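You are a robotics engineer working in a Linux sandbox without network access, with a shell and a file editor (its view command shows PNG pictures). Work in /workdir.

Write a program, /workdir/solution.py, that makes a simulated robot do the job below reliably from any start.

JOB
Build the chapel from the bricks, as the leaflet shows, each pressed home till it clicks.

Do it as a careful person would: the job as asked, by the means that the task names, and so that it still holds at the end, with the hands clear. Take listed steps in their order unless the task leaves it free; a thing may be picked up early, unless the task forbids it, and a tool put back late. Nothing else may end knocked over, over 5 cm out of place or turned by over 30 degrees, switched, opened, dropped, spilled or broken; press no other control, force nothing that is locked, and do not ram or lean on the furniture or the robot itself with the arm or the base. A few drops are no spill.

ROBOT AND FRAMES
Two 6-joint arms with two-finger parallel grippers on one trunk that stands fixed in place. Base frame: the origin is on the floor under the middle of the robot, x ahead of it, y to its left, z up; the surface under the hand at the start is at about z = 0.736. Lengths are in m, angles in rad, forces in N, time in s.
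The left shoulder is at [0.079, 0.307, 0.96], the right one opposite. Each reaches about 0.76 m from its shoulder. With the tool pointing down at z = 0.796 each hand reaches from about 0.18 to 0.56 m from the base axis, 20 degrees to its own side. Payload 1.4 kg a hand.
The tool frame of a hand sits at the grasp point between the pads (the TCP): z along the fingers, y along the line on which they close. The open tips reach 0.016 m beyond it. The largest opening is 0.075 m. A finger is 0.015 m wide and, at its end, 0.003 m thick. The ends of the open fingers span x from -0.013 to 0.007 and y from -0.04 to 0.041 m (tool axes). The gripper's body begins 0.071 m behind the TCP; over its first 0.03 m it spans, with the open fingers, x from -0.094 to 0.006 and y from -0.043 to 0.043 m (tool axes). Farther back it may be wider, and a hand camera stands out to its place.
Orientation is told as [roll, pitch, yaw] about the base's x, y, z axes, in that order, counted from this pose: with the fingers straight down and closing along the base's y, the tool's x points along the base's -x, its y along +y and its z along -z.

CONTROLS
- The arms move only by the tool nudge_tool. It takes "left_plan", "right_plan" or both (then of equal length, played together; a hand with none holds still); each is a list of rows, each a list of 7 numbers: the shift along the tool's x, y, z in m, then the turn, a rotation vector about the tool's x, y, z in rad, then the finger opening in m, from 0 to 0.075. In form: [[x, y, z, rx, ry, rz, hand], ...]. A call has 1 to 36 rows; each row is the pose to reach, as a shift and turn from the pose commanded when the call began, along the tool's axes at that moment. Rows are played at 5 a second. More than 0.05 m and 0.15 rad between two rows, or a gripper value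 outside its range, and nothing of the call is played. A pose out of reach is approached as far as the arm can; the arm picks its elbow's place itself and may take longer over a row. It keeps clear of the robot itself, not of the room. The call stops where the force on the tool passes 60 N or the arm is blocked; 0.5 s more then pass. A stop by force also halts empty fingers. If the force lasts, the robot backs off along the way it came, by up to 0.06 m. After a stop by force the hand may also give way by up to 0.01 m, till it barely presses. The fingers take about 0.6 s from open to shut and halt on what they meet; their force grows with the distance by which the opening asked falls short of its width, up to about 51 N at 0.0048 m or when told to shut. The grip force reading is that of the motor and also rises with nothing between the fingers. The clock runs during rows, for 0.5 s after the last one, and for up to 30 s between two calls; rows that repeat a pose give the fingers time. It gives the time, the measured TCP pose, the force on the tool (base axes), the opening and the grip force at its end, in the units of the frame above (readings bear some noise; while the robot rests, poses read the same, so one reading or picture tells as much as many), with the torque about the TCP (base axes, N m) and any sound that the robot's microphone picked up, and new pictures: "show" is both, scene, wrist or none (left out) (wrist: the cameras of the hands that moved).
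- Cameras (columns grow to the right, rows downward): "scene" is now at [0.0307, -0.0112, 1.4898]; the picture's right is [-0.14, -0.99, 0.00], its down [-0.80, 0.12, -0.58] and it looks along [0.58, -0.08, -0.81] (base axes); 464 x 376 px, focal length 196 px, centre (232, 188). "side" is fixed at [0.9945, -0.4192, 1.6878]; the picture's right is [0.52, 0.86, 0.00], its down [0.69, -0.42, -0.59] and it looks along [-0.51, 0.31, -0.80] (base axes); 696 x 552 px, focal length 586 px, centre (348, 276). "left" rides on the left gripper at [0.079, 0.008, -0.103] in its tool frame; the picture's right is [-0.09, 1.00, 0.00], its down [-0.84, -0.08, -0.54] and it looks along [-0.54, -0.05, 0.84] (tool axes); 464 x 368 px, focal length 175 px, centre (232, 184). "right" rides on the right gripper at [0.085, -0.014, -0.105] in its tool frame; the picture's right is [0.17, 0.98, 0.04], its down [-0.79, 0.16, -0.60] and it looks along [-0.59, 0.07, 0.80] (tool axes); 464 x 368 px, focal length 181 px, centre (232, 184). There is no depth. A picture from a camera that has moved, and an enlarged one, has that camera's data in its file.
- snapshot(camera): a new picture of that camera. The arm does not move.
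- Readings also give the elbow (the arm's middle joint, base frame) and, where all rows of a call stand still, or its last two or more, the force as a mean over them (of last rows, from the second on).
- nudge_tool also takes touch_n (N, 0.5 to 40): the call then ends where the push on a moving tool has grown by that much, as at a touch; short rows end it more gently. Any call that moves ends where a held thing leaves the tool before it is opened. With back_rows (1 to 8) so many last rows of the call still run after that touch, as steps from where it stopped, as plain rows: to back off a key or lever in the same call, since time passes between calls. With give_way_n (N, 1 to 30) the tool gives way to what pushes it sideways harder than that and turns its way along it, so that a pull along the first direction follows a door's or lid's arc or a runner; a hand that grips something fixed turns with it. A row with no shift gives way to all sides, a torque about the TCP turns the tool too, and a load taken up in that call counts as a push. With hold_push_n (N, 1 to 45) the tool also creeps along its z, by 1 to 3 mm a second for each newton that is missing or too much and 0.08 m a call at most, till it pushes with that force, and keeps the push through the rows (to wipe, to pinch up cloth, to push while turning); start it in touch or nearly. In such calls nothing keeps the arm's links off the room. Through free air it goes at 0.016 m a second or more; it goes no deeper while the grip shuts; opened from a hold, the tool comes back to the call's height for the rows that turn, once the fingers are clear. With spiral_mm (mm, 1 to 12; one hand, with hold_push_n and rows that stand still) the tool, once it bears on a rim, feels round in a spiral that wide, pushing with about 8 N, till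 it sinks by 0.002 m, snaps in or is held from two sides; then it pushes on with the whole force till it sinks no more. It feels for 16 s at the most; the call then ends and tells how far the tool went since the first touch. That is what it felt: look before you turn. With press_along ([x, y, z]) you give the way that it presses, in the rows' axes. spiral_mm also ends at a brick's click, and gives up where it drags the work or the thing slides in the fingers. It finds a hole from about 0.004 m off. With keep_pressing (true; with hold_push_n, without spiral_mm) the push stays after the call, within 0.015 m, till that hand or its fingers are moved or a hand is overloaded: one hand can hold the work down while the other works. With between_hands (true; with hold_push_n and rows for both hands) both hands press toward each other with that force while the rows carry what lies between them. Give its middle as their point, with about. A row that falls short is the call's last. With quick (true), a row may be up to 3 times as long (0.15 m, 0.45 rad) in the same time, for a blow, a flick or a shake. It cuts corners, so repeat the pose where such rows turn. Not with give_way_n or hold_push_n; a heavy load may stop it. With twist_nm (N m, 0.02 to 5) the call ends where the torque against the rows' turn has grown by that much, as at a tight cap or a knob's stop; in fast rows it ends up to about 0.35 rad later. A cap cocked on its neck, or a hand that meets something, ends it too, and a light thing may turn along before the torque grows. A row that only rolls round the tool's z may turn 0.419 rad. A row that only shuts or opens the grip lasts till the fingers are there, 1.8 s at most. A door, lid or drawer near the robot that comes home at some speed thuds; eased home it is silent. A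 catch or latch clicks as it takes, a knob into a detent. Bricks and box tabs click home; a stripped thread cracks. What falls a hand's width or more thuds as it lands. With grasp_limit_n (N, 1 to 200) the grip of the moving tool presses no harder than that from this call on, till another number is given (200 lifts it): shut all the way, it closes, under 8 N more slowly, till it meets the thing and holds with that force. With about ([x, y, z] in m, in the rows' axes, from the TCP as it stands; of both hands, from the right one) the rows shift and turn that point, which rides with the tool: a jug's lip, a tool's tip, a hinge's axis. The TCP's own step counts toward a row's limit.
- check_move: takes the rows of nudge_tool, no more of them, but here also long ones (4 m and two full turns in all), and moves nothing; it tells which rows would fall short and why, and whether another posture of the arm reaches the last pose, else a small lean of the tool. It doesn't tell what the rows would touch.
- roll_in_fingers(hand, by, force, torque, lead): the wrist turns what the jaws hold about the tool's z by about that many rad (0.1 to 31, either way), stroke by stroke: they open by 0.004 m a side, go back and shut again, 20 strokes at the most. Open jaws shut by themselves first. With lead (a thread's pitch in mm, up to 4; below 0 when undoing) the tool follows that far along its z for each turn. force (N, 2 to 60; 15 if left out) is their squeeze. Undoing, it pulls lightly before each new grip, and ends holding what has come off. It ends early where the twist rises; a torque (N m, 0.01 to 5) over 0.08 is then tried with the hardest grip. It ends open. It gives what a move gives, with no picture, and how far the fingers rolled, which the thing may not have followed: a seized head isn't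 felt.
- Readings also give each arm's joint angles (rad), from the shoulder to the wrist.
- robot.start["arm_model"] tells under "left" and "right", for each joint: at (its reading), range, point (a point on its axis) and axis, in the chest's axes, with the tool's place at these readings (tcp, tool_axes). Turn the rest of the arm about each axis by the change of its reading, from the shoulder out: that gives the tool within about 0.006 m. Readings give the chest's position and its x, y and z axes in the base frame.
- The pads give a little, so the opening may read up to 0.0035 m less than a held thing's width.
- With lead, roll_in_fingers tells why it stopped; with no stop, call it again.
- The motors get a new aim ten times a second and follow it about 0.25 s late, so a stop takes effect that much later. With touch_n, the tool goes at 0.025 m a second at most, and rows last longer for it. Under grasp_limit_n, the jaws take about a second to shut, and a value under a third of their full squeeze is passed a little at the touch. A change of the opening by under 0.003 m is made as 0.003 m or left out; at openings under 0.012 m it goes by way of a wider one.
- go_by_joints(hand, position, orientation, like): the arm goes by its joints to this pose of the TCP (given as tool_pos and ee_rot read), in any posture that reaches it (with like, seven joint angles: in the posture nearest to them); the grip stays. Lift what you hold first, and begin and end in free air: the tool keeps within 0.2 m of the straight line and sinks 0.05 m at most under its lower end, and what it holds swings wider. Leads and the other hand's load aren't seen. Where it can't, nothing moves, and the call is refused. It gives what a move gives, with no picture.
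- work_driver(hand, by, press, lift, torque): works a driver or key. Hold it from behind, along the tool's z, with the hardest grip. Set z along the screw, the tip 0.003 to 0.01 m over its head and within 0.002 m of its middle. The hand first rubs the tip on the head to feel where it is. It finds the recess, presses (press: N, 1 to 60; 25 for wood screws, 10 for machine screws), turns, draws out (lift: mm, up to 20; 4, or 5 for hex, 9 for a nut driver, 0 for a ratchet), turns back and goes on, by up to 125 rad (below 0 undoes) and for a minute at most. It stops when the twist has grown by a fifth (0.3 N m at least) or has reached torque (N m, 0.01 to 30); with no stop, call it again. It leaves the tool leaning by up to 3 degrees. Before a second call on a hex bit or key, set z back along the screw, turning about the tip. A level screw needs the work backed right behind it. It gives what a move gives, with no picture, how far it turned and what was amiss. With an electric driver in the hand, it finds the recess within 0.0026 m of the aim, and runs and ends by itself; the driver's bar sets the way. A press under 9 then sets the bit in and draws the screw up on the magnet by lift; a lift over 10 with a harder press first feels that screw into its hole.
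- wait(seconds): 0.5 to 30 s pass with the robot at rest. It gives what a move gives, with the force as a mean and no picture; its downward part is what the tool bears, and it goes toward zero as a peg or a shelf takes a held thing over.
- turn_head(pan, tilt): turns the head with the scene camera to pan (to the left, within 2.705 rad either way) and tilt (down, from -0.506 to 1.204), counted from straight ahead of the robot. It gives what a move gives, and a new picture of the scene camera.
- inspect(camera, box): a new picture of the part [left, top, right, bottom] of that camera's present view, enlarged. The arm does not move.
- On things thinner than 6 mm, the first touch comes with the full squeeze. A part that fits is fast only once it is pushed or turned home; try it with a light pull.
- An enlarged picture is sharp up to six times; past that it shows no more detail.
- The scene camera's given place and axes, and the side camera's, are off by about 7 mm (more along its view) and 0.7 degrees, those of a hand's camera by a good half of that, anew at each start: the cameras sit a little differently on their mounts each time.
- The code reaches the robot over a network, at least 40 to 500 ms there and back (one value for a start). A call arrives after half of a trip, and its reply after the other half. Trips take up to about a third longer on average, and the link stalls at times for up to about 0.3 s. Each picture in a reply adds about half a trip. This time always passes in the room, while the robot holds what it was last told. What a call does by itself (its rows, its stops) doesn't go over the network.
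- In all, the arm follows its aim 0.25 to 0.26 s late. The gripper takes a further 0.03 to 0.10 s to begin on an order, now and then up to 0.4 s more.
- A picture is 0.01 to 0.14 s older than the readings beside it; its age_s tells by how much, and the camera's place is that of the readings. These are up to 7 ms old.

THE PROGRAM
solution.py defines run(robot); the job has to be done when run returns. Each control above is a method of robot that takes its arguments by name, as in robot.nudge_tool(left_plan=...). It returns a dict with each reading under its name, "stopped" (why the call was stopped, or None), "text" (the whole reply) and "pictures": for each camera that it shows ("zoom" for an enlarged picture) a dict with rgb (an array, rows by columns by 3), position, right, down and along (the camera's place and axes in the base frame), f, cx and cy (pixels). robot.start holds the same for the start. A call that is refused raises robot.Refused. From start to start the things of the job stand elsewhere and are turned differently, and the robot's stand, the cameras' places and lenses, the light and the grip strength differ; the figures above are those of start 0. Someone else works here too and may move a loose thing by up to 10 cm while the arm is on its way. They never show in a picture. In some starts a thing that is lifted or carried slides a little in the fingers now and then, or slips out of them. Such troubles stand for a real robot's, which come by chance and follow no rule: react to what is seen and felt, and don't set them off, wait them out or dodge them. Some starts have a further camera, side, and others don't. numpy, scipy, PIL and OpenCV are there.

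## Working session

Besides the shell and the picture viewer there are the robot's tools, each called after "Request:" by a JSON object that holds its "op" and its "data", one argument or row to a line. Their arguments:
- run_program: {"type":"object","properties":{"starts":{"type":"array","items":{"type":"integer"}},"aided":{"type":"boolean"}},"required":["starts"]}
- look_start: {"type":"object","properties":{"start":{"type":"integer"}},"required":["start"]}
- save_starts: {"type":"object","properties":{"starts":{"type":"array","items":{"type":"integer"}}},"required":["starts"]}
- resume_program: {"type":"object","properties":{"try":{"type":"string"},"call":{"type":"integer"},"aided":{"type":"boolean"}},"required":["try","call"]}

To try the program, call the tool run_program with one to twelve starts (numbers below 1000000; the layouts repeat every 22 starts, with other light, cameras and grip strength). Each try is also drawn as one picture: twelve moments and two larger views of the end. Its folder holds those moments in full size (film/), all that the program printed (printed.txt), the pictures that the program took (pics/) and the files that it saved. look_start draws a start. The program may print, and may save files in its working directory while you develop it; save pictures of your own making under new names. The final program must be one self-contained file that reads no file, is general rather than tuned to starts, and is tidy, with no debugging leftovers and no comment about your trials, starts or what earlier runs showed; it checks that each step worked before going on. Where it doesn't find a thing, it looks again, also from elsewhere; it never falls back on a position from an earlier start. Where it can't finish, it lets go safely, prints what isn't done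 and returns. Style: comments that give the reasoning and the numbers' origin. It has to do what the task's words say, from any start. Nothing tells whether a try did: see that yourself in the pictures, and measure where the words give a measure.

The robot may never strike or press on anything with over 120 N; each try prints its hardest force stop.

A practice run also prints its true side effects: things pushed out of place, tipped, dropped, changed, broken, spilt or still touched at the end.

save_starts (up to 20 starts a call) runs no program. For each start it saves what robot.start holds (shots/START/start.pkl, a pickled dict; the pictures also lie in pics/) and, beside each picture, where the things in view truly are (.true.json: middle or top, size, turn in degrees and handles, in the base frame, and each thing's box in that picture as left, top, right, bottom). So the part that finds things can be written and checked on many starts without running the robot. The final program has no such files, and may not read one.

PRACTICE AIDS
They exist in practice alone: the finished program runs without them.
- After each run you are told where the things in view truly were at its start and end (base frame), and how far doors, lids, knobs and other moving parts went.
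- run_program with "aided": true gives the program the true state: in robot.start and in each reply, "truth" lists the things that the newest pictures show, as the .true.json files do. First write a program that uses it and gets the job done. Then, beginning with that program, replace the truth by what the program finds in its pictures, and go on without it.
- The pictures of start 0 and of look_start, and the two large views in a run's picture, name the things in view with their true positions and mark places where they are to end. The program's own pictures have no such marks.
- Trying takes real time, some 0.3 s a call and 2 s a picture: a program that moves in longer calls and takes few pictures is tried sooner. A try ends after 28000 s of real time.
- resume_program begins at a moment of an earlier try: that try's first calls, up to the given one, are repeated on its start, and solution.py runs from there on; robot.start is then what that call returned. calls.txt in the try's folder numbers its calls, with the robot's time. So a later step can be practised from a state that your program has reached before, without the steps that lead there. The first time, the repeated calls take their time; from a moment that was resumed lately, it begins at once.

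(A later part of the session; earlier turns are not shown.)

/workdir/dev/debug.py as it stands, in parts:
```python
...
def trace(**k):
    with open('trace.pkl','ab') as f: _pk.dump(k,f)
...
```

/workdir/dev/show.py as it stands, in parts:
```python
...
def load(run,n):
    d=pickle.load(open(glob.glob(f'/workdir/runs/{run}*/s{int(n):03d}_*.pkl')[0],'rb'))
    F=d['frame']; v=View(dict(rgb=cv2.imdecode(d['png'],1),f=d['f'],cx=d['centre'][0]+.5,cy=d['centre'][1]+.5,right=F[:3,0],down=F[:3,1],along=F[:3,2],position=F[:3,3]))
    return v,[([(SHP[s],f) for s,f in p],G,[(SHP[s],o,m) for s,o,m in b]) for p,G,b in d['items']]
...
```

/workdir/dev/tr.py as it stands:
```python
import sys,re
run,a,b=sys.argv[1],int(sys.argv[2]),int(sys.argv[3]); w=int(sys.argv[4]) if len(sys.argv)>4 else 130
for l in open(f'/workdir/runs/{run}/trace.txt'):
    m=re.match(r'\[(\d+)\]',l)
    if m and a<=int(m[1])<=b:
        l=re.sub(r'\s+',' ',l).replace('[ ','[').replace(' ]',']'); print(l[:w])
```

```bash
cd /workdir; cat src/g_fit.py
```

```text
# ---------------------------------------------------------------- fitting a piece on its studs

class Fitting:
    """Sets the held piece on the studs of its place and presses it home.

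    The studs only take a piece that is within half a millimetre, the arm lands it within about
    one, and a piece that is slid over the studs drags the light base plate along. So the piece
    is set down lightly, measured, lifted and set down anew, till it sinks onto the studs.
    """

    TRIES = 40
    TRY_FORCE = 8        # sinks a piece that has found its studs by a millimetre or more
    LIFT = 0.01          # between tries; the piece then stays below the top of a neighbour
    # The pictures show a piece 4.6 mm above its place on top of the studs, 3.2 mm on their lead-in, 0.3 mm when home.
    ON_TOPS, ENTERED, HOME = 0.0046, 0.0039, 0.0019
    # The measure is least sure along the line of sight, so later tries are spread out that way.
    SEARCH = np.array([0, 0, 0, 0, 0, 0, 0.6, -0.6, 0, 1.2, -1.2]) / 1000
    SPREAD = (0.005, 0.005, 0.002, 0.03, 0.03, 0.05)

    def __init__(self, hand, slot):
        self.hand, self.room, self.slot, self.shape = hand, hand.room, slot, hand.piece.shape
        self.place = self.room.plate.frame @ slot
        self.parts = [(shape, inverse(slot) @ frame) for shape, frame in chapel_parts(self.room.built)]
        self.beside = [(shape, frame) for shape, frame in self.parts[1:] if abs(frame[2, 3]) < 0.001]
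        # The side on which the piece will touch a neighbour, in the place's axes.
        self.toward = np.zeros(3)
        for way in ((1, 0, 0), (-1, 0, 0), (0, 1, 0), (0, -1, 0)):
            nudged = footprint(self.shape, pose(np.multiply(way, 0.002)))
            if any(overlap(nudged, footprint(*part)) > 1e-5 for part in self.beside):
                self.toward += way
        self.offset = None   # the piece's pose, as seen from its place
        self.slant = None    # the line of sight to the piece, per unit of descent
        self.quality = 0     # of the last fit of the chapel
        self.rests = []      # the heights measured while the piece rested on top of the studs
        self.slid = False    # whether it has moved in the fingers since then

    def measure(self, wide=False, pressed=False):
        """Measures the piece and the chapel in one picture, so that the camera's errors cancel.

        Pressed, the links bend by more than the readings tell, but the piece stays where it was on the studs.
        """
        hand = self.hand
        view = hand.look((apply(hand.camera @ hand.held, self.shape.middle) + self.place[:3, 3]) / 2, 0.1 if wide else 0.047)
        guess = hand.held @ inverse(self.offset) if pressed else inverse(hand.camera) @ self.place
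        if not wide:
            self.slid = hand.has_slid(view, [(shape, guess @ frame, 0.001) for shape, frame in self.beside])
        blinds = hand.blinds() + [(self.shape, hand.held, 0.001)]
        if wide:
            seen, quality = locate_on_studs(view, self.parts, guess, 0.014, self.SPREAD, blinds,
                                            turns=(-0.1, -0.05, 0, 0.05, 0.1), lifts=(-0.005, 0, 0.005))
        else:
            seen, quality = locate(view, self.parts, guess, 0.005, self.SPREAD, blinds=blinds, keep=2,
                                   lifts=(0, 0.003) if pressed else (0,))
            # A close picture may match one stud off; a wide one shows the plate's outline as well.
            if quality < self.quality - 0.08 or norm((inverse(guess) @ seen)[:2, 3]) > 0.005:
                return self.measure(True, pressed)
        self.quality = quality
        self.note = f'q {hand.qh:.2f} {quality:.2f} moved {six(inverse(guess) @ seen)[[0, 1, 5]]}'  #D
        shot(view, 'fit', ([(self.shape, np.eye(4))], hand.held, hand.blinds()), (self.parts, seen, blinds))  #D
        if quality < 0.6:
            raise Mishap('the chapel is not where it was seen')
        self.place, self.offset = hand.camera @ seen, inverse(seen) @ hand.held
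        self.slant = apply(hand.held, self.shape.middle) @ seen[:3, :3]
        self.slant /= -self.slant[2]
        self.room.plate.frame = levelled(self.place) @ inverse(self.slot)
        return seen

    def hover(self):
        """Brings the piece over its place, 5 mm off from a neighbour."""
        hand, expected = self.hand, levelled(self.place)
        hand.travel(hand.bringing(expected @ pose(UP * HOVER_HEIGHT - 0.005 * self.toward)))
        hand.see_held()
        self.rests, self.slid = [], False
        seen = self.measure(wide=True)
        log('  hover', six(self.offset), self.note, 'tilt', np.degrees(turn_of(self.place @ inverse(levelled(self.place))))[:2])  #D
        if norm(self.place[:3, 3] - expected[:3, 3]) > 0.02:
            raise Mishap('the base plate has been moved')
        expected[2, 3] = TABLE + self.slot[2, 3]
        hand.learn(seen, expected, (0.008, 0.008, 0.002, 0.008, 0.008, 0.05))
        self.place = hand.camera @ seen

    def rates(self):
        """How the piece shifts and turns, in its place's axes, per joint."""
        hand = self.hand
        axes = chain(hand.side, hand.joints + hand.error[:6])[1]
        rates = jacobian(axes, (hand.camera @ hand.held)[:3, 3] - hand.error[6:])
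        return np.vstack([self.place[:3, :3].T @ rates[:3], self.place[:3, :3].T @ rates[3:]])

    def correction(self, miss, joints):
        """The turns of these joints that best undo a miss, and what is left of it, in what the studs allow."""
        allowed = np.array([0.00025, 0.00025, 0.00025, 0.02, 0.02, 0.0004 / self.shape.radius])
        rates = self.rates() * joints / allowed[:, None]
        turns = np.linalg.lstsq(rates, -miss / allowed, rcond=None)[0]
        return turns, norm(rates @ turns + miss / allowed)

    def peck(self, landing, moving, height):
        """Lifts the piece and sets it down at the joint angles landing, coming toward the neighbour if there is one."""
        hand, toward = self.hand, self.place[:3, :3] @ self.toward
        outward = flat(0, 0, 0, landing[0] + hand.error[0])[:3, 0]
        back = height * self.place[:3, 2] - 0.003 * outward * (outward @ toward)
        aims, run = hand.descent(landing, back, np.where(self.toward @ self.rates()[:3] < 0, -1, 1), moving)
        # Aiming 3 mm too deep keeps the lifting joints running, and the path straight, till the piece touches.
        drop = run * hand.LIFTING
        aims += [landing + drop * deeper / height + hand.lag(np.sign(drop)) for deeper in (0, 0.003)]
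        aims += [aims[-1] + hand.pushing(-self.TRY_FORCE * UP, self.place[:3, 3], landing)] * 2
        self.room.clicks_due = max(self.room.clicks_due, 1)   # any click so far was another piece's
        hand.play(aims)
        hand.check()

    def at_height(self, height):
        """Where the line of sight to the piece passes this height above the place.

        A picture tells directions to 0.05 mm here, but distances only to about 1 mm.
        """
        return self.offset[:3, 3] + self.slant * (self.offset[2, 3] - height)

    def position(self):
        """Where the piece is. The error in distance is the same in each picture, and shows when it rests on the studs."""
        return self.at_height(self.offset[2, 3] + self.ON_TOPS - np.median(self.rests or self.ON_TOPS))

    def position_if_entered(self):
        """The point of the line of sight that is most nearly over the place."""
        along = self.offset[:2, 3] @ self.slant[:2] / (self.slant[:2] @ self.slant[:2])
        return self.offset[:3, 3] - along * self.slant

    def may_have_entered(self):
        point = self.position_if_entered()
        return norm(point[:2]) < 0.0009 and -0.0015 < point[2] < self.ON_TOPS + 0.0005

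    def has_entered(self):
        point = self.position()
        return self.may_have_entered() and point[2] < self.ENTERED and norm(point[:2]) < 0.0025

    def is_home(self):
        return self.has_entered() and (self.position()[2] + self.position_if_entered()[2]) / 2 < self.HOME

    def press(self):
        """Presses harder and harder till the piece is seen to be home and has clicked. True if the studs have it."""
        hand, pressed = self.hand, self.TRY_FORCE
        for force in (15, 24, 34, 44, PRESS_LIMIT):
            hand.bear_down(self.place[:3, 3], ((pressed + force) / 2, force, force))
            pressed, stopped = force, hand.aim is None
            self.measure(pressed=True)
            self.room.clicks_due = max(self.room.clicks_due, not self.is_home())
            log('  press', force, six(self.offset, 2), self.position() * 1000, self.position_if_entered()[2] * 1000, self.note, hand.reply[hand.name + '_wrist_force'], self.room.clicks_due)  #D
            trace(kind='press', step=self.room.built, arm=hand.name, force=force, offset=self.offset, slant=self.slant, due=self.room.clicks_due, p=self.position(), e=self.position_if_entered())  #D
            if not self.room.clicks_due or stopped or force > 15 and not self.has_entered():
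                break
            if norm((hand.held - hand.measured[0])[:3, 3]) > 0.002:   # the grip passes on no more than this
                break
        hand.ease_off(self.place[:3, 3], pressed)
        self.measure(pressed=True)
        log('  relaxed', six(self.offset, 2), self.position() * 1000, self.note)  #D
        return self.is_home() or self.has_entered() and self.comes_along()

    def comes_along(self):
        """Lifts the hand a little and looks if the chapel stays behind. If not, it is put back."""
        hand, down, place = self.hand, self.hand.tool, self.place
        hand.rise(0.013)
        try:
            self.measure(wide=True)
            log('  lift test', six(inverse(place) @ self.place), self.note)  #D
            if self.place[2, 3] < place[2, 3] + 0.006 and tilt_of(self.place) < 0.03:
                return False
        except Mishap:
            pass
        hand.glide(down)
        self.place = place
        return True

    def seat(self):
        """Ends with the piece in the fingers and on its studs, and home unless that takes more than the grip."""
        hand, trim, counts, miss = self.hand, np.zeros(6), np.zeros(6), None
        for attempt in range(self.TRIES):
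            if not hand.reaches(hand.bringing(self.place @ pose(UP * self.LIFT))):
                raise Mishap('the chapel has shifted out of reach')
            if miss is None or self.slid:
                # Down past the neighbour, well clear of it, and off to the side, to see the piece on top of the studs.
                self.hover()
                aside = (inverse(self.place) @ hand.tool)[:3, 1].round()
                aim = UP * self.ON_TOPS - 0.004 * self.toward + 0.003 * aside * (aside @ self.toward == 0)
                moving, miss = np.ones(6, bool), None
                self.peck(hand.joints_for(hand.bringing(self.place @ pose(aim))), moving, 0.027)
            else:
                aim = UP * self.ON_TOPS + self.SEARCH[attempt % len(self.SEARCH)] * self.slant * (1, 1, 0)
                for joints in ((1, 2, 3), (0, 1, 2, 3), (0, 1, 2, 3, 5), range(6)):   # the fewer move, the less it scatters
                    moving = np.isin(np.arange(6), joints)
                    turns, left = self.correction(miss - (*aim, 0, 0, 0), moving)
                    if left < 1:
                        break
                self.peck(hand.joints + turns + trim * moving, moving, self.LIFT)
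            self.measure()
            resting = abs(self.position()[2] - self.ON_TOPS) < (0.001 if len(self.rests) > 2 else 0.0025)
            if resting and not self.may_have_entered() and self.at_height(self.ON_TOPS) @ self.toward < 0.0001:
                self.rests.append(self.offset[2, 3])
            trace(kind='peck', step=self.room.built, arm=hand.name, n=attempt, moving=moving, offset=self.offset, slant=self.slant, toward=self.toward, place=self.place, p=self.position(), e=self.position_if_entered(), due=self.room.clicks_due)  #D
            log('  peck', attempt, ''.join(str(k + 1) for k in np.flatnonzero(moving)).ljust(6), six(self.offset, 2), self.position() * 1000, self.note, 'SLID' * int(self.slid))  #D
            if self.has_entered() or norm(self.position()[:2]) < 0.0007:
                if self.press():
                    return
                resting = False
            first, miss = miss is None, np.concatenate([self.position(), turn_of(self.offset)])
            if norm(miss[:3] - aim) > 0.012:   # it has caught on something
                miss = None
            elif resting and not first:
                # What the landings miss by, on average, is a fault of the lags and is trimmed away.
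                counts += moving
                fault = np.clip(miss - (*aim, 0, 0, 0), -np.repeat([0.003, 0.03], 3), np.repeat([0.003, 0.03], 3))
                fault *= (1, 1, 0, moving[4], moving[4], moving[5])
                trim += np.maximum(1 / (counts + 1.5), 0.2) * self.correction(fault, moving)[0]
        raise Mishap(f'the {hand.piece.name} does not go onto its studs')

    def slide_back(self, site):
        """Each try drags the base plate a little. The hand that still holds the new piece slides it back to site."""
        hand, plate = self.hand, self.room.plate
        tool = levelled(site @ inverse(plate.frame)) @ hand.tool
        tool[2, 3] = hand.tool[2, 3]
        strayed = norm(footprint(BASE, site) - footprint(BASE, plate.frame)).max()
        if 0.012 < strayed < 0.06 and hand.reaches(tool) and not self.room.in_the_way(site, 0.004):
            log('  slide back', strayed * 1000)  #D
            hand.follow([hand.joints_for(tool)], pace=0.02)
            self.place = hand.camera @ hand.held
            self.measure(pressed=True)

    def let_go(self):
        """Opens the fingers and lifts the hand, making sure that the chapel stays behind."""
        hand, free = self.hand, self.hand.grasp.width + 0.0013
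        hand.piece, opening = None, hand.grasp.width + (0.002 if self.shape is TILE else 0.014)
        for attempt in range(3):
            hand.play([hand.joints] * 4, opening)
            # Beside the tile the fingers may jam between the studs. Hanging from them, the base plate
            # slips down a little each time they shut and open.
            if attempt or hand.width < free:
                hand.rise(0.005)
                for _ in range(6):
                    hand.grip(0, 3)
                    hand.grip(opening, 3)
                    log('  opened', hand.width * 1000)  #D
                    if hand.width > free:
                        break
            if not self.comes_along():
                break
        hand.rise(0.03)
```

```bash
cd /workdir; cat src/h_build.py; cat dev/debug.py dev/make.py dev/ed.py dev/lib.py dev/show.py dev/steps.py
```

```text
# ---------------------------------------------------------------- the job

class Builder:
    def __init__(self, robot):
        self.robot, self.room = robot, Room()
        self.hands = self.room.arms = [Hand(robot, name, self.room) for name in SIDES]
        self.head_error = None   # how far the head camera's picture of the room has to be raised
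        self.site = None         # where the chapel is to be built
        self.settled = False     # whether the base plate has got there
        self.unclicked = []      # pieces that are on their studs but were not heard to click

    def only(self, hand):
        """The hand, with the other one out of its way."""
        for other in self.hands:
            if other is not hand:
                other.park()
        return hand

    def overview(self):
        """Eight enlarged pictures from the head, joined into one with a focal length of 1000 pixels."""
        whole = self.robot.turn_head(pan=0, tilt=0.95)['pictures']['scene']
        middle, scale = np.array([whole['cx'], whole['cy']] * 2), whole['f'] / 1000
        boxes = [middle + scale * np.array([u - 232, v - 188, u + 232, v + 188]) for v in (-55, 313) for u in (-684, -228, 228, 684)]
        return mosaic([self.robot.inspect(camera='scene', box=box.tolist())['pictures']['zoom'] for box in boxes])

    def find_plate(self, picture):
        room, camera = self.room, shifted(View(picture).frame, UP * (self.head_error or 0))
        frame = Overview(picture, camera, TABLE).base_plate(chapel_parts(room.built))
        if frame is None:
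            raise Mishap('the base plate is not in sight')
        if self.head_error is None:
            self.head_error = TABLE - frame[2, 3]
        # Till the first piece is on it, either long side may be the front; it is to face the robot.
        half_turn = np.pi * (room.built == 0 and frame[1, 0] > 0)
        room.plate.frame, room.plate.surveyed = flat(*frame[:2, 3], TABLE, yaw_of(frame) + half_turn), True

    def survey(self):
        room, held, known = self.room, [hand.piece for hand in self.hands if hand.piece], []
        self.only(None)
        picture = self.overview()
        if room.plate not in held:
            self.find_plate(picture)
            known = [(shape, room.plate.frame @ slot) for shape, slot in chapel_parts(room.built)]
        overview = Overview(picture, shifted(View(picture).frame, UP * self.head_error), TABLE)
        room.outline, room.leaflet = overview.outline, overview.leaflet(known)
        stock = [step[:2] for step in CHAPEL[room.built:]] + list(SPARES)
        for piece in held:
            if piece is not room.plate:
                stock.remove((piece.shape, piece.colour))
        room.loose = sorted(named(overview.loose_pieces(known), stock), key=lambda piece: norm((piece.frame - room.plate.frame)[:3, 3]))
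        log('survey', len(room.loose), 'of', len(stock), 'plate', six(room.plate.frame), 'head', self.head_error * 1000); keep(picture, 'survey')  #D

    def get_bearings(self):
        """Surveys the table and fits both arms to that. It counts only if the base plate lay still meanwhile."""
        for hand in self.hands:
            hand.jump(hand.joints_for(hand.home))
        self.survey()
        for _ in range(4):
            before, troubles = self.room.plate.frame, []
            for hand in self.hands:
                hand.forget()
                try:
                    self.only(hand).get_bearings()
                except Mishap as trouble:
                    troubles.append(trouble)
            self.survey()
            if not troubles and norm(before[:3, 3] - self.room.plate.frame[:3, 3]) < 0.005:
                return
        raise Mishap('the hands\' cameras do not agree with the head\'s')

    def carry(self, piece, hand, grasp, frame):
        if self.only(hand).take(piece, grasp):
            hand.set_down(frame)
            return True
        return False

    def settle_plate(self):
        """One move toward having the base plate where all of the chapel is within reach."""
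        room = self.room
        self.site = room.choose_site() if self.site is None else self.site
        if self.site is None:
            raise Mishap('there is no room to build within reach')
        log('site', six(self.site))  #D
        if np.allclose(self.site, room.plate.frame):
            self.settled = True
            return
        for piece in room.in_the_way(self.site):
            plan = room.detour(piece, self.site)
            if plan is None:
                raise Mishap(f'the {piece.name} cannot be moved out of the way')
            self.carry(piece, *plan)
            return
        plan = room.plate_carry(self.site)
        if plan is None:
            raise Mishap('the base plate cannot be taken')
        if self.carry(room.plate, *plan):
            self.survey()
            self.settled = room.suits(room.plate.frame)

    def add_piece(self, piece):
        room = self.room
        ways = room.direct(piece.frame, CHAPEL[room.built], room.plate.frame, room.boxes([piece]))
        _, hand, grasp, slot = min(ways, key=lambda way: way[0])
        if self.only(hand).take(piece, grasp):
            self.fit(hand, piece, slot)

    def fit(self, hand, piece, slot):
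        room, fitting = self.room, Fitting(hand, slot)
        try:
            fitting.seat()
            if not room.clicks_due and piece.shape.half[1] > PITCH / 2:
                fitting.slide_back(self.site)
        except Mishap as trouble:
            log('  trouble', trouble)  #D
            # A piece that the studs have taken must not be carried off: the chapel would come along.
            if not (hand.piece and fitting.offset is not None and fitting.offset[2, 3] < 0.02 and fitting.comes_along()):
                room.clicks_due = 0
                raise
        fitting.let_go()
        room.loose.remove(piece)
        room.built += 1
        piece.frame = levelled(fitting.place)
        if room.clicks_due:
            hand.press_on_top(piece, hand.grasp)
        log('BUILT', room.built, piece.name, 't', hand.reply['t'], 'due', room.clicks_due)  #D
        if room.clicks_due:
            self.unclicked.append(piece)
            room.clicks_due = 0

    def next_move(self):
        room = self.room
        if not self.settled:
            return self.settle_plate()
        site, queue = room.plate.frame, room.queue()
        if queue[0] is None:
            raise Mishap(f'no {CHAPEL[room.built].colour} {CHAPEL[room.built].shape.name} is in sight')
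        # Pieces that lie awkwardly are fetched first, while the chapel is still low and no obstacle.
        awkward = [piece for piece in queue if piece and not room.is_handy(piece, site)]
        for piece in awkward:
            plan = room.detour(piece, site)
            if plan:
                return self.carry(piece, *plan)
        for piece in awkward:
            plan = None if any(room.holds(piece, piece.frame, room.boxes([piece]))) else room.rake(piece)
            if plan:
                return self.only(plan[0]).rake(piece, *plan[1:])
        if queue[0] in awkward:
            self.settled = False
            raise Mishap(f'the {queue[0].name} is out of reach')
        return self.add_piece(queue[0])

    def recover(self):
        """After a mishap: lifts the hands clear, looks at the table and puts down what they hold."""
        for hand in self.hands:
            if hand.tool[2, 3] < hand.home[2, 3] - 0.03:
                hand.rise()
        self.survey()
        self.settled = self.settled and self.room.suits(self.room.plate.frame)
        if not self.settled:
            self.site = None
        elif norm(self.site[:3, 3] - self.room.plate.frame[:3, 3]) > 0.03:
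            self.site = self.room.plate.frame
        for hand in self.hands:
            if hand.piece:
                frame = self.room.spot_for(hand)
                if frame is None:
                    raise Mishap(f'there is no room to set down the {hand.piece.name}')
                self.only(hand).set_down(frame)
                self.survey()

    def build(self):
        self.get_bearings()
        mishaps, upset = 0, False
        while self.room.built < len(CHAPEL):
            try:
                if upset:
                    self.recover()
                upset = False
                self.next_move()
            except Mishap as trouble:
                print(f'Looking again: {trouble}')
                log('MISHAP', trouble); dump(self)  #D
                mishaps, upset = mishaps + 1, True
                if mishaps > 10:
                    raise
        self.only(None)


def run(robot):
    builder = Builder(robot)
    try:
        builder.build()
    except Mishap as trouble:
        print('Stopped:', trouble)
        log('STOP', trouble); dump(builder)  #D
import pickle as _pk, time as _tm, os as _os
np.set_printoptions(precision=2, suppress=True, linewidth=200, floatmode='maxprec')
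_N=[0]; _T0=_tm.time()
def six(F,d=1): return np.r_[F[:3,3]*1000,np.degrees(turn_of(F))].round(d)
def log(*a):
    with open('trace.txt','a') as f: f.write(f'[{_N[0]:03d}] '+' '.join(f'{x:.2f}' if isinstance(x,(float,np.floating)) else str(x) for x in a)+'\n')
def trace(**k):
    with open('trace.pkl','ab') as f: _pk.dump(k,f)
def keep(pic,tag):
    _N[0]+=1; _pk.dump(pic,open(f'k{_N[0]:03d}_{tag}.pkl','wb'))
def shot(view,tag,*items,bad=True):
    _N[0]+=1
    _pk.dump(dict(f=view.f,centre=view.centre,frame=view.frame,png=cv2.imencode('.png',view.rgb,[cv2.IMWRITE_PNG_COMPRESSION,3])[1],items=[([(s.name,f) for s,f in p],F,[(getattr(s,'name',None) or (1 if s is FINGERS[1] else -1),o,m) for s,o,m in b]) for p,F,b in items]),open(f's{_N[0]:03d}_{tag}.pkl','wb'))
class _Tap:
    def __init__(s,r): s._r=r; s.start=r.start; s.Refused=r.Refused
    def __getattr__(s,n):
        f=getattr(s._r,n)
        def g(**k):
            try: r=f(**k)
            except s.Refused as e: log('REFUSED',n,e); raise
            x=' | '.join(l for l in r['text'].split('\n') if l and not l.startswith(('t:','left_','right_','chest','head ','right joints','left joints','heard','stops so far')))
            if x and n not in('inspect','turn_head','snapshot'): log('    TEXT',n,x[:400])
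            if r.get('truth'): _Tap.truth=r['truth']
            return r
        return g
_run=run
def run(robot):
    try: _run(_Tap(robot))
    except Exception:
        import traceback; log('CRASH',traceback.format_exc()); raise
    finally: log('END real',_tm.time()-_T0,'cpu',_tm.process_time())
def dump(b):
    r=b.room; P=lambda p: p and (p.shape.name,p.colour,p.frame)
    _pk.dump(dict(plate=r.plate and r.plate.frame,outline=r.outline,leaflet=r.leaflet,found=[P(p) for p in r.loose],built=r.built,site=b.site,
        hands=[dict(joints=h.joints,error=h.error,mount=h.mount,width=h.width,held=h.held,grasp=h.grasp and tuple(h.grasp),piece=P(h.piece)) for h in b.hands]),open(f'd{_N[0]:03d}.pkl','wb'))
import glob,sys
src=''.join(open(f).read() for f in sorted(glob.glob('/workdir/src/*.py')))
if sys.argv[1:]==['final']:
    src=''.join(l for l in src.splitlines(True) if not l.rstrip().endswith('#D'))
else:
    src+='\n\n'+open('/workdir/dev/debug.py').read()+''.join(open(f).read() for f in sys.argv[1:])
compile(src,'solution.py','exec'); open('/workdir/solution.py','w').write(src); print(len(src.splitlines()),'lines')
def sub(path,*pairs):
    p='/workdir/'+path; s=open(p).read()
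    for a,b in zip(pairs[::2],pairs[1::2]):
        assert s.count(a)==1,(path,s.count(a),a[:80]); s=s.replace(a,b)
    open(p,'w').write(s)
def between(path,a,b,new):
    """replace from the start of a up to (not including) b"""
    p='/workdir/'+path; s=open(p).read(); assert s.count(a)==1,(path,s.count(a),a); i=s.index(a); j=s.index(b,i+1) if b else len(s)
    open(p,'w').write(s[:i]+new+s[j:])
import glob,sys,pickle
sys.path.insert(0,'/workdir/dev')
for _f in sorted(glob.glob('/workdir/src/*.py')): exec(compile(open(_f).read(),_f,'exec'),globals())
from mont import mont
np.set_printoptions(precision=4,suppress=True,linewidth=170)
def draw(v,rows,frame,img=None,s=2,col=(255,255,0)):
    if img is None: img=cv2.resize(v.rgb,None,fx=s,fy=s,interpolation=cv2.INTER_CUBIC)
    _,px,_=v.lay(rows,frame)
    for u,w in (px+0.5)*s-0.5:
        if 0<=u<img.shape[1]-1 and 0<=w<img.shape[0]-1: img[int(round(w)),int(round(u))]=col
    return img
def truth_pose(t): return flat(t['centre'][0],t['centre'][1],t['foot_top_z'][0],np.radians(t['yaw']))
SH={'base plate':BASE,'building tile':TILE,'building plate':PLATE,'sloped':SLOPE,'two-by-two':B22,'two-by-three':B23,'two-by-four':B24,'one-by-two':B12,'one-by-four':B14}
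def shape_of(n): return next(v for k,v in SH.items() if k in n)
import sys,glob; sys.path.insert(0,'/workdir/dev')
from lib import *
SHP={s.name:s for s in SMALL_SHAPES+(BASE,)}; SHP.update(FINGERS)
def load(run,n):
    d=pickle.load(open(glob.glob(f'/workdir/runs/{run}*/s{int(n):03d}_*.pkl')[0],'rb'))
    F=d['frame']; v=View(dict(rgb=cv2.imdecode(d['png'],1),f=d['f'],cx=d['centre'][0]+.5,cy=d['centre'][1]+.5,right=F[:3,0],down=F[:3,1],along=F[:3,2],position=F[:3,3]))
    return v,[([(SHP[s],f) for s,f in p],G,[(SHP[s],o,m) for s,o,m in b]) for p,G,b in d['items']]
def render(run,n,s=1.0,bare=False):
    v,items=load(run,n); img=cv2.resize(v.rgb,None,fx=s,fy=s,interpolation=cv2.INTER_CUBIC)
    for k,(p,G,b) in enumerate(items if not bare else ()):
        back=inverse(G); rows=visible_edges(p,back[:3,3],.0012,[(so,back@o,m) for so,o,m in b]); draw(v,rows,G,img,s,((255,0,255),(255,255,0))[k%2])
    cv2.putText(img,f'{run} {n}',(4,16),0,.5,(255,0,0),1); return img
if __name__=='__main__':
    s=float(sys.argv[1]); ims=[]
    for a in sys.argv[2:]:
        run,ns=a.split(':'); ims+=[render(run,n.rstrip('b'),s,n.endswith('b')) for n in ns.split(',')]
    cols=max(1,int(1400//ims[0].shape[1])); ims+= [0*ims[0]]*(-len(ims)%cols if len(ims)>cols else 0)
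    cv2.imwrite('/workdir/tmp/a.png',np.vstack([np.hstack(ims[i:i+cols]) for i in range(0,len(ims),cols)])[...,::-1])
import sys,re,glob
for run in sorted(glob.glob(f'/workdir/runs/{sys.argv[1]}_start*'),key=lambda r:int(r.split('start')[1])):
    out=[];p=0;f=0;top=0;x=''
    for l in open(run+'/trace.txt'):
        w=l.split()
        if len(w)<2: continue
        if w[1]=='peck': p+=1
        if w[1]=='press': f=w[2]
        if w[1]=='top': top=w[2]
        if 'pop' in l and 'heard' in l: x+='P'
        if w[1]=='MISHAP': x+='!'+w[0].strip('[]')
        if w[1]=='BUILT': out.append(f'{w[2]}:{p}/{f}'+(f't{top}' if top else '')+('U' if w[-1] not in('0','False') else '')+x); p=f=top=0;x=''
    print(run.split('start')[1],'|',' '.join(out),x)
```

```bash
cd /workdir; for r in 020 021 022 023 024 025 026 027 028; do echo "== $r"; python3 dev/steps.py $r 2>/dev/null | cut -c1-260; done; grep -H "MISHAP" runs/02[4-8]_*/trace.txt | cut -c6-150
```

```text
== 020
28 |  
36 |  
== 021
28 |  
29 |  
32 |  
36 | 1:4/12U 
== 022
29 |  
32 | 1:9/14U 2:5/34U 3:12/14U 4:7/46U 5:9/46U 6:41/14U !202!207!212!220!221!222
36 | 1:4/23U 2:4/46U 3:1/23U 4:2/14U 5:5/14U 6:9/14U 7:7/14U 8:9/14U 9:2/14U 10:12/14U PPPPP!523!523!523!523!523!523
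== 023
5 |  !007!035!046!051!053!058!060
8 | 1:2/14U!057!067!072 2:2/46UP 3:6/46U 4:4/21U 5:1/14U 6:4/46t8U 7:9/14U 8:4/14U 9:5/37U 10:4/46U 11:2/14U 12:2/46t21U 13:2/46U 14:10/37U 15:13/46t8U 16:15/46t8U 17:8/14U 18:4/37U 
11 |  !019!029!039!049!059!069!070
16 | 1:4/14U!010 2:7/46t21U 3:24/46t8U!144P 4:8/21U 5:42/14UP 6:4/14U 7:6/14U 8:14/14U 9:8/37U 10:3/46t52 11:15/14UP 12:9/37U 13:3/14U 14:8/14U 15:2/14U 16:5/14U 17:266/14U!491!559!628!695P !793
17 |  !041!049!053!088!088!088!088
29 | 1:4/14U 2:15/14U 3:8/46U 4:8/14U 5:11/37U 6:4/46U 7:6/46U 8:6/21U 9:2/29U 10:7/14U 11:64/14U!293 !322!322!322!322!322!322
32 | 1:3/14U!042 2:3/46U 3:4/46U 4:3/21U 5:11/46t21U 6:5/21U 7:8/46U 8:3/29U 9:7/37U 10:4/14U 11:8/29U 12:8/46t37U 13:6/14U 14:5/14U 15:5/14U 16:9/14U 17:5/14U 18:18/46U 
36 | 1:8/46t21U 2:4/14U 3:4/37U 4:3/14U 5:4/14U 6:7/14U 7:3/14U 8:1/14U 9:5/37U 10:4/37U 11:3/14U 12:6/29U 13:1/14U 14:13/14U 15:4/14U 16:8/14U !276!277!278!279!280!281!282
== 024
5 |  
8 |  
16 |  
29 |  
== 025
5 |  
11 |  !016!016!016!016!016!016!016!016!016!016!016
16 |  
17 |  !051
29 |  
36 |  
== 026
29 |  
== 027
29 |  
== 028
5 | 1:7/34 2:6/44 3:2/44 4:2/34t20P 5:12/24 6:13/52t52U 7:5/44 8:5/24 9:5/52 10:4/15 11:4/44 12:3/44 13:7/15 14:10/15 15:2/15 16:3/52 17:5/34 18:2/15 
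11 | 1:2/15 2:2/52 3:5/44 4:2/52t52U 5:10/52t20 6:4/24 7:8/44 8:5/34 9:6/34 10:7/52t8 11:8/52t52U 12:4/52t52U 13:14/52t20 14:11/15 15:5/15 16:7/15 17:3/52t52U 18:3/15 
16 | 1:4/24 2:4/15 3:14/24 4:11/24 5:7/15 6:3/15 7:7/44 8:6/24 9:5/24 10:7/15 11:5/34 12:4/24 13:12/15 14:1/52t52U 15:13/15 16:4/15 17:10/15 18:7/34P 
17 | 1:4/15!040!059!061!063 2:4/34 3:3/15 4:7/15 5:5/15 6:8/15 7:2/15 8:5/24 9:2/24 10:5/15 11:4/15 12:3/52!205 P!232!324!324!328!331!334
29 | 1:1/24 2:7/34 3:5/24 4:5/15 5:1/52 6:4/15 7:5/34 8:1/44 9:3/24 10:1/15 11:4/15!187 12:11/34 13:7/15 14:9/15 15:22/15t8!253P !368!457!483!484!485!486!487!488!489
36 | 1:6/15 2:5/15 3:3/15 4:11/24 5:8/15 6:7/15 7:8/15 8:10/15 9:4/34 10:4/15 11:2/15 12:3/15 13:9/15 14:1/24 15:4/15 16:7/15 17:7/15 18:11/15 
025_start11/trace.txt:[016] MISHAP something lies where the green base plate was to be set down
025_start11/trace.txt:[016] MISHAP the base plate is not in sight
025_start11/trace.txt:[016] MISHAP the base plate is not in sight
025_start11/trace.txt:[016] MISHAP the base plate is not in sight
025_start11/trace.txt:[016] MISHAP the base plate is not in sight
025_start11/trace.txt:[016] MISHAP the base plate is not in sight
025_start11/trace.txt:[016] MISHAP the base plate is not in sight
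025_start11/trace.txt:[016] MISHAP the base plate is not in sight
025_start11/trace.txt:[016] MISHAP the base plate is not in sight
025_start11/trace.txt:[016] MISHAP the base plate is not in sight
025_start11/trace.txt:[016] MISHAP the base plate is not in sight
025_start17/trace.txt:[051] MISHAP the yellow 1x2 brick is not where it was seen
028_start17/trace.txt:[040] MISHAP the white 2x2 brick is not where it was seen
028_start17/trace.txt:[059] MISHAP the left arm stopped short: None
028_start17/trace.txt:[061] MISHAP the left arm stopped short: None
028_start17/trace.txt:[063] MISHAP the left arm stopped short: None
028_start17/trace.txt:[205] MISHAP the red 2x3 sloped brick slipped out of the right hand
028_start17/trace.txt:[232] MISHAP the light blue 2x2 brick is not where it was seen
028_start17/trace.txt:[324] MISHAP the red 2x2 plate does not go onto its studs
028_start17/trace.txt:[324] MISHAP the red 2x2 plate slipped out of the right hand
028_start17/trace.txt:[328] MISHAP the green base plate slipped out of the right hand
028_start17/trace.txt:[331] MISHAP the green base plate slipped out of the right hand
028_start17/trace.txt:[334] MISHAP the green base plate slipped out of the right hand
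028_start29/trace.txt:[187] MISHAP the red 2x3 sloped brick slipped out of the left hand
028_start29/trace.txt:[253] MISHAP the yellow 1x2 brick slipped out of the right hand
028_start29/trace.txt:[368] MISHAP the yellow 1x2 brick does not go onto its studs
028_start29/trace.txt:[457] MISHAP the yellow 1x2 brick does not go onto its studs
028_start29/trace.txt:[483] MISHAP the yellow 1x2 brick slipped out of the left hand
028_start29/trace.txt:[484] MISHAP no yellow 1x2 brick is in sight
028_start29/trace.txt:[485] MISHAP no yellow 1x2 brick is in sight
028_start29/trace.txt:[486] MISHAP no yellow 1x2 brick is in sight
028_start29/trace.txt:[487] MISHAP no yellow 1x2 brick is in sight
028_start29/trace.txt:[488] MISHAP no yellow 1x2 brick is in sight
028_start29/trace.txt:[489] MISHAP no yellow 1x2 brick is in sight
```

```bash
cd /workdir; cat tmp/f2.py; cat tmp/t6.py; cat dev/exp6.py
```

```text
import sys,glob,time; sys.path.insert(0,'/workdir/dev')
from lib import *
print([(s.name,round(s.top*1e3,1)) for s in falls(SLOPE)],falls(SLOPE)[0].rest[2,:3])
ims=[]
for s in sys.argv[1:]:
    p=pickle.load(open(glob.glob(f'runs/029_start{s}/k*_fallen.pkl')[0],'rb')); t=time.time()
    cam=shifted(View(p).frame,UP*p['head_error']); ov=Overview(p,cam,TABLE); known=[(BASE,p['plate'])]; ov.leaflet(known)
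    found=ov.loose_pieces(known); img=p['rgb'].copy(); print(s,len(found),time.time()-t)
    for f in found:
        G=inverse(cam)@f.frame; u,v=ov.view.project(apply(G,f.shape.middle)).astype(int)
        if f.shape.kind is f.shape and f.quality>.8 and f.shape is not TILE: continue
        w=View(cropped(p,np.array([u-45,v-45]),(u+45,v+45))); im=draw(w,seen_edges([(f.shape,np.eye(4))],G,.0015),G,None,1.5,(0,255,0))
        im=cv2.resize(im,(135,135)); cv2.putText(im,f.shape.name.replace(' brick','').replace('2x3 sl','sl'),(1,10),0,.35,(0,255,255)); cv2.putText(im,f'{s} q{f.quality:.2f} w{f.worth:.0f} c{min(colour_miss(f.colour,c) for c in STOCK[f.shape.kind]):.1f}',(1,130),0,.35,(0,255,255)); ims.append(im)
ims+=[0*ims[0]]*(-len(ims)%10)
cv2.imwrite('tmp/a.png',np.vstack([np.hstack(ims[i:i+10]) for i in range(0,len(ims),10)])[...,::-1])
import sys; sys.path.insert(0,'dev')
from lib import *
S={int(f[7:-4]):pickle.load(open(f,'rb')) for f in glob.glob('tmp/sv/*.pkl')}; out=pickle.load(open('tmp/maps.pkl','rb'))
for n in sorted(S):
    pic,TR=S[n]; v=View(pic)
    ov=Overview(pic,v.frame,0.74); B=ov.base_plate([(BASE,np.eye(4))]); lift=UP*(0.74-B[2,3]); B=levelled(shifted(B,lift))
    ov=Overview(pic,shifted(v.frame,lift),0.74); L=ov.leaflet([(BASE,B)])
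    found=ov.loose_pieces([(BASE,B)])
    P=named(found,[s[:2] for s in CHAPEL]+list(SPARES))
    bad=[]
    off=np.array(TR[0]['centre'][:2])-B[:2,3]
    for t in TR[1:]:
        p=min(P,key=lambda p:norm(p.frame[:2,3]+off-t['centre'][:2]))
        if p.shape is not shape_of(t['name']) or not t['name'].startswith(p.colour) or norm(p.frame[:2,3]+off-t['centre'][:2])>.02: bad.append((t['name'],t['centre'],p.name))
    print(n,len(found),len(P),bad,'worst colour %.1f'%max(min(colour_miss(s.colour,c) for c in STOCK[s.shape]) for s in found))
    out[n]=dict(plate=B,outline=ov.outline,leaflet=L,found=[(p.shape.name,p.colour,p.frame) for p in P])
pickle.dump(out,open('tmp/maps.pkl','wb'))

def _run(robot):
    b=Builder(robot); b.get_bearings(); room=b.room; rng=np.random.default_rng(int(robot.start['left_tool_pos'][0]*1e4))
    pieces=list(room.loose); pieces.sort(key=lambda p:-(p.shape in (TILE,PLATE,SLOPE,B14)))
    n=0
    for p in pieces:
        if (p.shape,p.colour) in SPARES or n>=11: continue
        hold=next(((a,g) for a,g in room.holds(p,p.frame,room.boxes([p])) if g.lean<.6),None)
        if hold is None: continue
        h,g=hold
        try:
            if not b.only(h).take(p,g): continue
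            F=room.spot_for(h)
            for _ in range(30):
                T=h.bringing(shifted(F,UP*rng.uniform(.06,.12))@pose(turn=np.append(rng.normal(0,.6,2),0)))
                if fits(h,T,.075,room.boxes([p]),.02): break
            h.travel(T); h.piece=None; p.frame=F; h.grip(.075,4); h.rise(.03); n+=1
        except Mishap as t:
            log('MISHAP',t); h.piece=None; h.grip(.075,4); h.rise()
    b.only(None); pic=b.overview(); r=robot.snapshot(camera='scene'); T=r['truth']
    keep(dict(pic,truth=T,head_error=b.head_error,plate=room.plate.frame),'fallen')
    z0=min(t['foot_top_z'][0] for t in T if 'base plate' in t['name'])
    for t in T:
        if t.get('tilt',0)>3 and 'leaflet' not in t['name']:
            log('FALLEN',t['name'],t['centre'],t['tilt'],t['yaw'],np.subtract(t['foot_top_z'],z0)*1000)
            c=np.array([*t['centre'][:2],TABLE+.01]); h=min(b.hands,key=lambda a:a.radius(c)); o=h.outward(c)
            tool=hand_pose(c+UP*.06,np.arctan2(o[1],o[0]))
            if fits(h,tool,.075,room.boxes()):
                try: b.only(h).travel(tool,.075); shot(h.look(c,.06),'fallen')
                except Mishap as t: log('MISHAP',t)
    b.only(None)
    robot.nudge_tool(left_plan=[[0]*6+[.075]],right_plan=[[0]*6+[.075]],show='both')
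```

```bash
cd /workdir; for f in runs/0[12]*/trace.txt; do grep -H -B4 "MISHAP.*slipped" $f | grep -v "green base" | sed 's/runs\///; s/\/trace.txt//' | cut -c1-170; done | head -120
```

```text
023_start16-[010]   miss 0.91 -0.85 1.19
023_start16-[010]   width 30.80
023_start16-[010]     TEXT nudge_tool stopped in row 6 (right hand): the held thing left the tool; the commanded pose is now the measured one
023_start5-[034]   held 0.92 [ 0.9  0.1  2.  -0.2 -0.9  0.2]
023_start5-[035]   hold 0.92 [-1.2  0.  -2.5 -0.2  0.7  0. ]
023_start5-[035] set down red 2x3 sloped brick [480. 200.]
023_start5-[035]     TEXT nudge_tool stopped in row 10 (left hand): the held thing left the tool; the commanded pose is now the measured one
023_start5:[035] MISHAP the red 2x3 sloped brick slipped out of the left hand
028_start17-[204]   width 30.70 [-0.7 -1.   0.4  0.2 -0.   0.1]
028_start17-[204]   held 0.94 [-0.2  0.2 -0.8 -0.  -0.4  0.1]
028_start17-[205]     TEXT nudge_tool stopped in row 6 (right hand): the held thing left the tool; the commanded pose is now the measured one
028_start17-[205]   trouble the red 2x3 sloped brick slipped out of the right hand
028_start17:[205] MISHAP the red 2x3 sloped brick slipped out of the right hand
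--
028_start17-[324]   lift test [-0.9 -0.1  1.1 -0.   0.1 -0.3] q 0.84 0.87 moved [-0.9 -0.1 -0.3]
028_start17-[324] MISHAP the red 2x2 plate does not go onto its studs
028_start17-[324]     TEXT nudge_tool stopped in row 7 (right hand): the held thing left the tool; the commanded pose is now the measured one
028_start17-[324]     heard 'thud'
028_start17:[324] MISHAP the red 2x2 plate slipped out of the right hand
--
028_start17-[327]   miss 1.63 -0.61 7.30
028_start17-[328]   miss 0.06 0.18 6.14
028_start17-[328]   width 0.00 [-0.7 -0.6  0.3 -0.1  0.1 -0. ]
--
028_start17-[331]   miss 1.37 -0.94 6.59
028_start17-[331]   width 0.00 [ 1.   1.  -0.6  0.  -0.3 -0.1]
--
028_start17-[334]   miss 0.10 -0.44 7.03
028_start17-[334]   width 0.00 [ 0.4  0.6  0.2 -0.1 -0.2  0.2]
028_start29-[186]   sight red 2x3 sloped brick 0.92 [ 0.2  0.3  0.3  0.1 -0.2  0.1]
028_start29-[187]   miss 2.35 -0.07 7.08
028_start29-[187]   width 30.80 [-2.3 -0.2  0.7 -0.  -0.  -0.1]
028_start29-[187]     TEXT nudge_tool stopped in row 6 (left hand): the held thing left the tool; the commanded pose is now the measured one
028_start29:[187] MISHAP the red 2x3 sloped brick slipped out of the left hand
--
028_start29-[252]   width 14.60 [-1.6 -2.2  0.5  0.3  0.5  0.9]
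028_start29-[252]   held 0.93 [ 0.6  0.  -0.7 -0.1 -0.6 -0.1]
028_start29-[253]     TEXT nudge_tool stopped in row 7 (right hand): the held thing left the tool; the commanded pose is now the measured one
028_start29-[253]   trouble the yellow 1x2 brick slipped out of the right hand
028_start29:[253] MISHAP the yellow 1x2 brick slipped out of the right hand
--
028_start29-[483]   peck 8 123456 [ 5.69 10.31  4.39 -0.37 -0.6  -1.61] [ 5.92 10.29  4.6 ] q 0.83 0.90 moved [ 1.5 -0.5  0. ] 
028_start29-[483]     TEXT nudge_tool stopped in row 8 (left hand): the held thing left the tool; the commanded pose is now the measured one
028_start29-[483]     heard 'thud'
028_start29-[483]   trouble the yellow 1x2 brick slipped out of the left hand
028_start29:[483] MISHAP the yellow 1x2 brick slipped out of the left hand
029_start1-[015]   width 30.60 [-0.2  4.7 -0.1 -0.8 -0.3 -0.1]
029_start1-[015]   held 0.87 [ 0.3  0.1  0.1 -0.1  0.1  0.2]
029_start1-[016]     TEXT nudge_tool stopped in row 20 (left hand): the held thing left the tool; the commanded pose is now the measured one
029_start1-[016]     heard 'thud'
029_start1:[016] MISHAP the red 2x3 sloped brick slipped out of the left hand
```

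```bash
cd /workdir; python3 dev/tr.py 028_start29 254 285 150 | grep -v "held\|sight\|miss" | head -30; cat > tmp/lag.py <<'E'
import pickle,glob,sys,numpy as np
np.set_printoptions(precision=0,suppress=True,linewidth=170)
for f in sorted(glob.glob(f'runs/{sys.argv[1]}*/trace.pkl')):
    R=[];h=open(f,'rb')
    try:
        while 1: R.append(pickle.load(h))
    except EOFError: pass
    for a in('left','right'):
        L=[r for r in R if r['kind']=='lag' and r['arm']==a]
        if not L: continue
        T=np.array([r['trailing'] for r in L])*1000;U=np.array([r['run'] for r in L])
        s=''
        for j in range(6):
            for w in(1,-1):
                m=U[:,j]*w>.01
                if m.sum(): s+=f' {j+1}{"+-"[w<0]} {np.median(T[m,j]):.0f}~{T[m,j].std():.1f}({m.sum()})'
        print(f[5:-10],a[0],s)
E
python3 tmp/lag.py 029
```

```text
[254] take left yellow 1x2 brick [396.35 161.68] lean 14.82 t 861.60 
[259] width 14.60 [-1. -0.3 -0.4 0.1 -0.5 -1.3] 
[261] hover [3.6 13.8 26.6 -0.3 -0. -2.2] q 0.84 0.85 moved [-1.6 0.8 0.4] tilt [0.18 0.21] 
[262] peck 0 123456 [4.95 7.6 3.71 -0.07 -0.89 -1.24] [5.93 7.53 4.6] q 0.85 0.90 moved [0.8 0.6 -0.2] 
[263] hover [7.9 9.4 24. -0.6 -0.5 -1.5] q 0.85 0.85 moved [-1.6 0.1 -0.] tilt [-0.06 0.15] 
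[264] peck 1 123456 [6.19 7.43 3.59 -0.2 -0.97 -1.5] [7.31 7.35 4.6] q 0.84 0.89 moved [1.4 0.2 0.1] 
[265] hover [6.8 7.4 24. -0.7 -0.6 -1.7] q 0.85 0.84 moved [-1.3 -0.2 -0.1] tilt [-0.11 0.18] 
[266] peck 2 123456 [5.12 8.71 3.48 -0.09 -0.77 -1.51] [6.36 8.62 4.6] q 0.83 0.90 moved [1.4 -0.1 0.1] 
[267] hover [6.5 9.1 23.9 -0.5 -0.5 -1.7] q 0.85 0.84 moved [-1.1 -0.2 -0.] tilt [-0. 0.1] 
[268] peck 3 123456 [4.47 7.6 3.44 -0.41 -0.57 -1.5] [5.76 7.51 4.6] q 0.85 0.90 moved [1.3 0.2 0.] 
[269] peck 4 12346 [2.59 10.9 3.58 -0.46 -0.27 -1.41] [3.82 10.82 4.67] q 0.84 0.90 moved [0.1 -0.2 -0.] 
[270] peck 5 1234 [0.89 9.32 3.38 -0.5 -0.4 -1.8] [2.19 9.22 4.54] q 0.83 0.90 moved [-0.1 0.2 -0.] 
[271] peck 6 1234 [0.41 8.55 3.55 -0.55 -0.49 -2.1] [1.64 8.46 4.66] q 0.83 0.90 moved [-0.2 -0.2 -0.] 
[272] peck 7 12346 [0.44 10. 3.56 -0.4 -0.29 -0.81] [1.62 9.93 4.61] q 0.84 0.91 moved [0.4 0.1 -0.] 
[273] peck 8 1234 [1.01 7.45 3.54 -0.35 -0.47 -0.84] [2.19 7.38 4.59] q 0.83 0.89 moved [-0.3 -0. 0.] 
[274] peck 9 1234 [-0.24 6.04 3.55 -0.63 -0.46 -1.32] [0.94 5.97 4.6] q 0.86 0.89 moved [0. -0. -0.] 
[275] peck 10 1234 [0.2 6.22 3.43 -0.74 -0.44 -1.56] [1.38 6.14 4.49] q 0.83 0.90 moved [0.2 -0.1 0.] 
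[276] peck 11 12346 [0.14 7.32 3.38 -0.49 -0.53 -0.52] [1.33 7.26 4.44] q 0.83 0.90 moved [0. 0. 0.1] 
[277] peck 12 1234 [0.18 5.32 3.58 -0.75 -0.43 -0.62] [1.37 5.26 4.64] q 0.85 0.90 moved [-0.1 0. -0.1] 
[278] peck 13 1234 [-1.53 4.06 3.36 -0.74 -0.57 -0.85] [-0.35 4. 4.42] q 0.83 0.89 moved [0. 0.1 -0.1] 
[279] peck 14 1234 [-0.8 3.79 3.6 -0.84 -0.64 -1.2] [0.37 3.72 4.66] q 0.83 0.89 moved [-0.3 -0.2 0.] 
[280] peck 15 12346 [-0.88 3.35 3.42 -0.91 -0.72 -0.01] [0.3 3.31 4.48] q 0.84 0.90 moved [-0. 0.2 -0.] 
[281] peck 16 123456 [0.35 2.03 3.65 -0.58 -0.44 -0.22] [1.53 1.98 4.71] q 0.83 0.90 moved [-0.1 -0.2 0.] 
[282] peck 17 234 [-1.79 0.44 3.42 -0.9 -0.14 -0.39] [-0.6 0.39 4.48] q 0.86 0.90 moved [-1.8 2.1 -0.4] 
[283] peck 18 1234 [-2.06 4.59 3.37 -0.46 -0.82 -1.16] [-0.88 4.51 4.43] q 0.85 0.90 moved [2.1 -2.2 0.4] 
[284] peck 19 1234 [-1.11 1.93 3.36 -0.69 -0.66 -1.] [0.13 1.86 4.47] q 0.84 0.89 moved [-0.1 -0. 0.] 
[285] peck 20 12346 [-2.83 2.2 3.51 -0.51 -0.62 0.05] [-1.62 2.15 4.6] q 0.83 0.89 moved [0.1 0.1 -0.] 
029_start1 l  1+ 8~0.6(6) 2+ 26~5.5(6) 3+ 13~5.8(6) 4- 17~3.8(6) 5+ 16~1.5(6) 6+ 16~2.5(6)
029_start1 r  1+ -8~8.4(9) 2+ 21~8.2(9) 3+ -6~9.6(9) 4- -2~13.8(9) 5+ 5~9.0(9) 6+ 14~2.9(9)
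029_start10 l  1+ 8~1.2(6) 2+ 19~3.8(6) 3+ 20~3.5(6) 4- 25~2.9(6) 5+ 15~2.5(6) 6+ 17~1.2(6)
029_start10 r  1+ 9~1.0(9) 2+ 29~4.3(9) 3+ 18~5.2(9) 4- 24~4.1(9) 5+ 18~1.4(9) 6+ 17~1.9(9)
029_start20 l  1+ 8~0.6(5) 2+ 25~4.4(5) 3+ 16~1.7(5) 4- 26~3.5(5) 5+ 16~1.4(5) 6+ 13~1.1(5)
029_start20 r  1+ 9~1.5(7) 2+ 29~3.7(7) 3+ 15~5.8(7) 4- 16~3.8(7) 5+ 20~1.6(7) 6+ 12~1.6(7)
029_start7 l  1+ 9~1.0(6) 2+ 26~3.4(6) 3+ 15~4.2(6) 4- 23~3.2(6) 5+ 17~2.5(6) 6+ 11~2.3(6)
029_start7 r  1+ 8~0.8(10) 2+ 32~3.3(9) 3+ 12~7.6(10) 4- 22~5.4(10) 5+ 16~1.7(10) 6+ 12~2.2(10)
```

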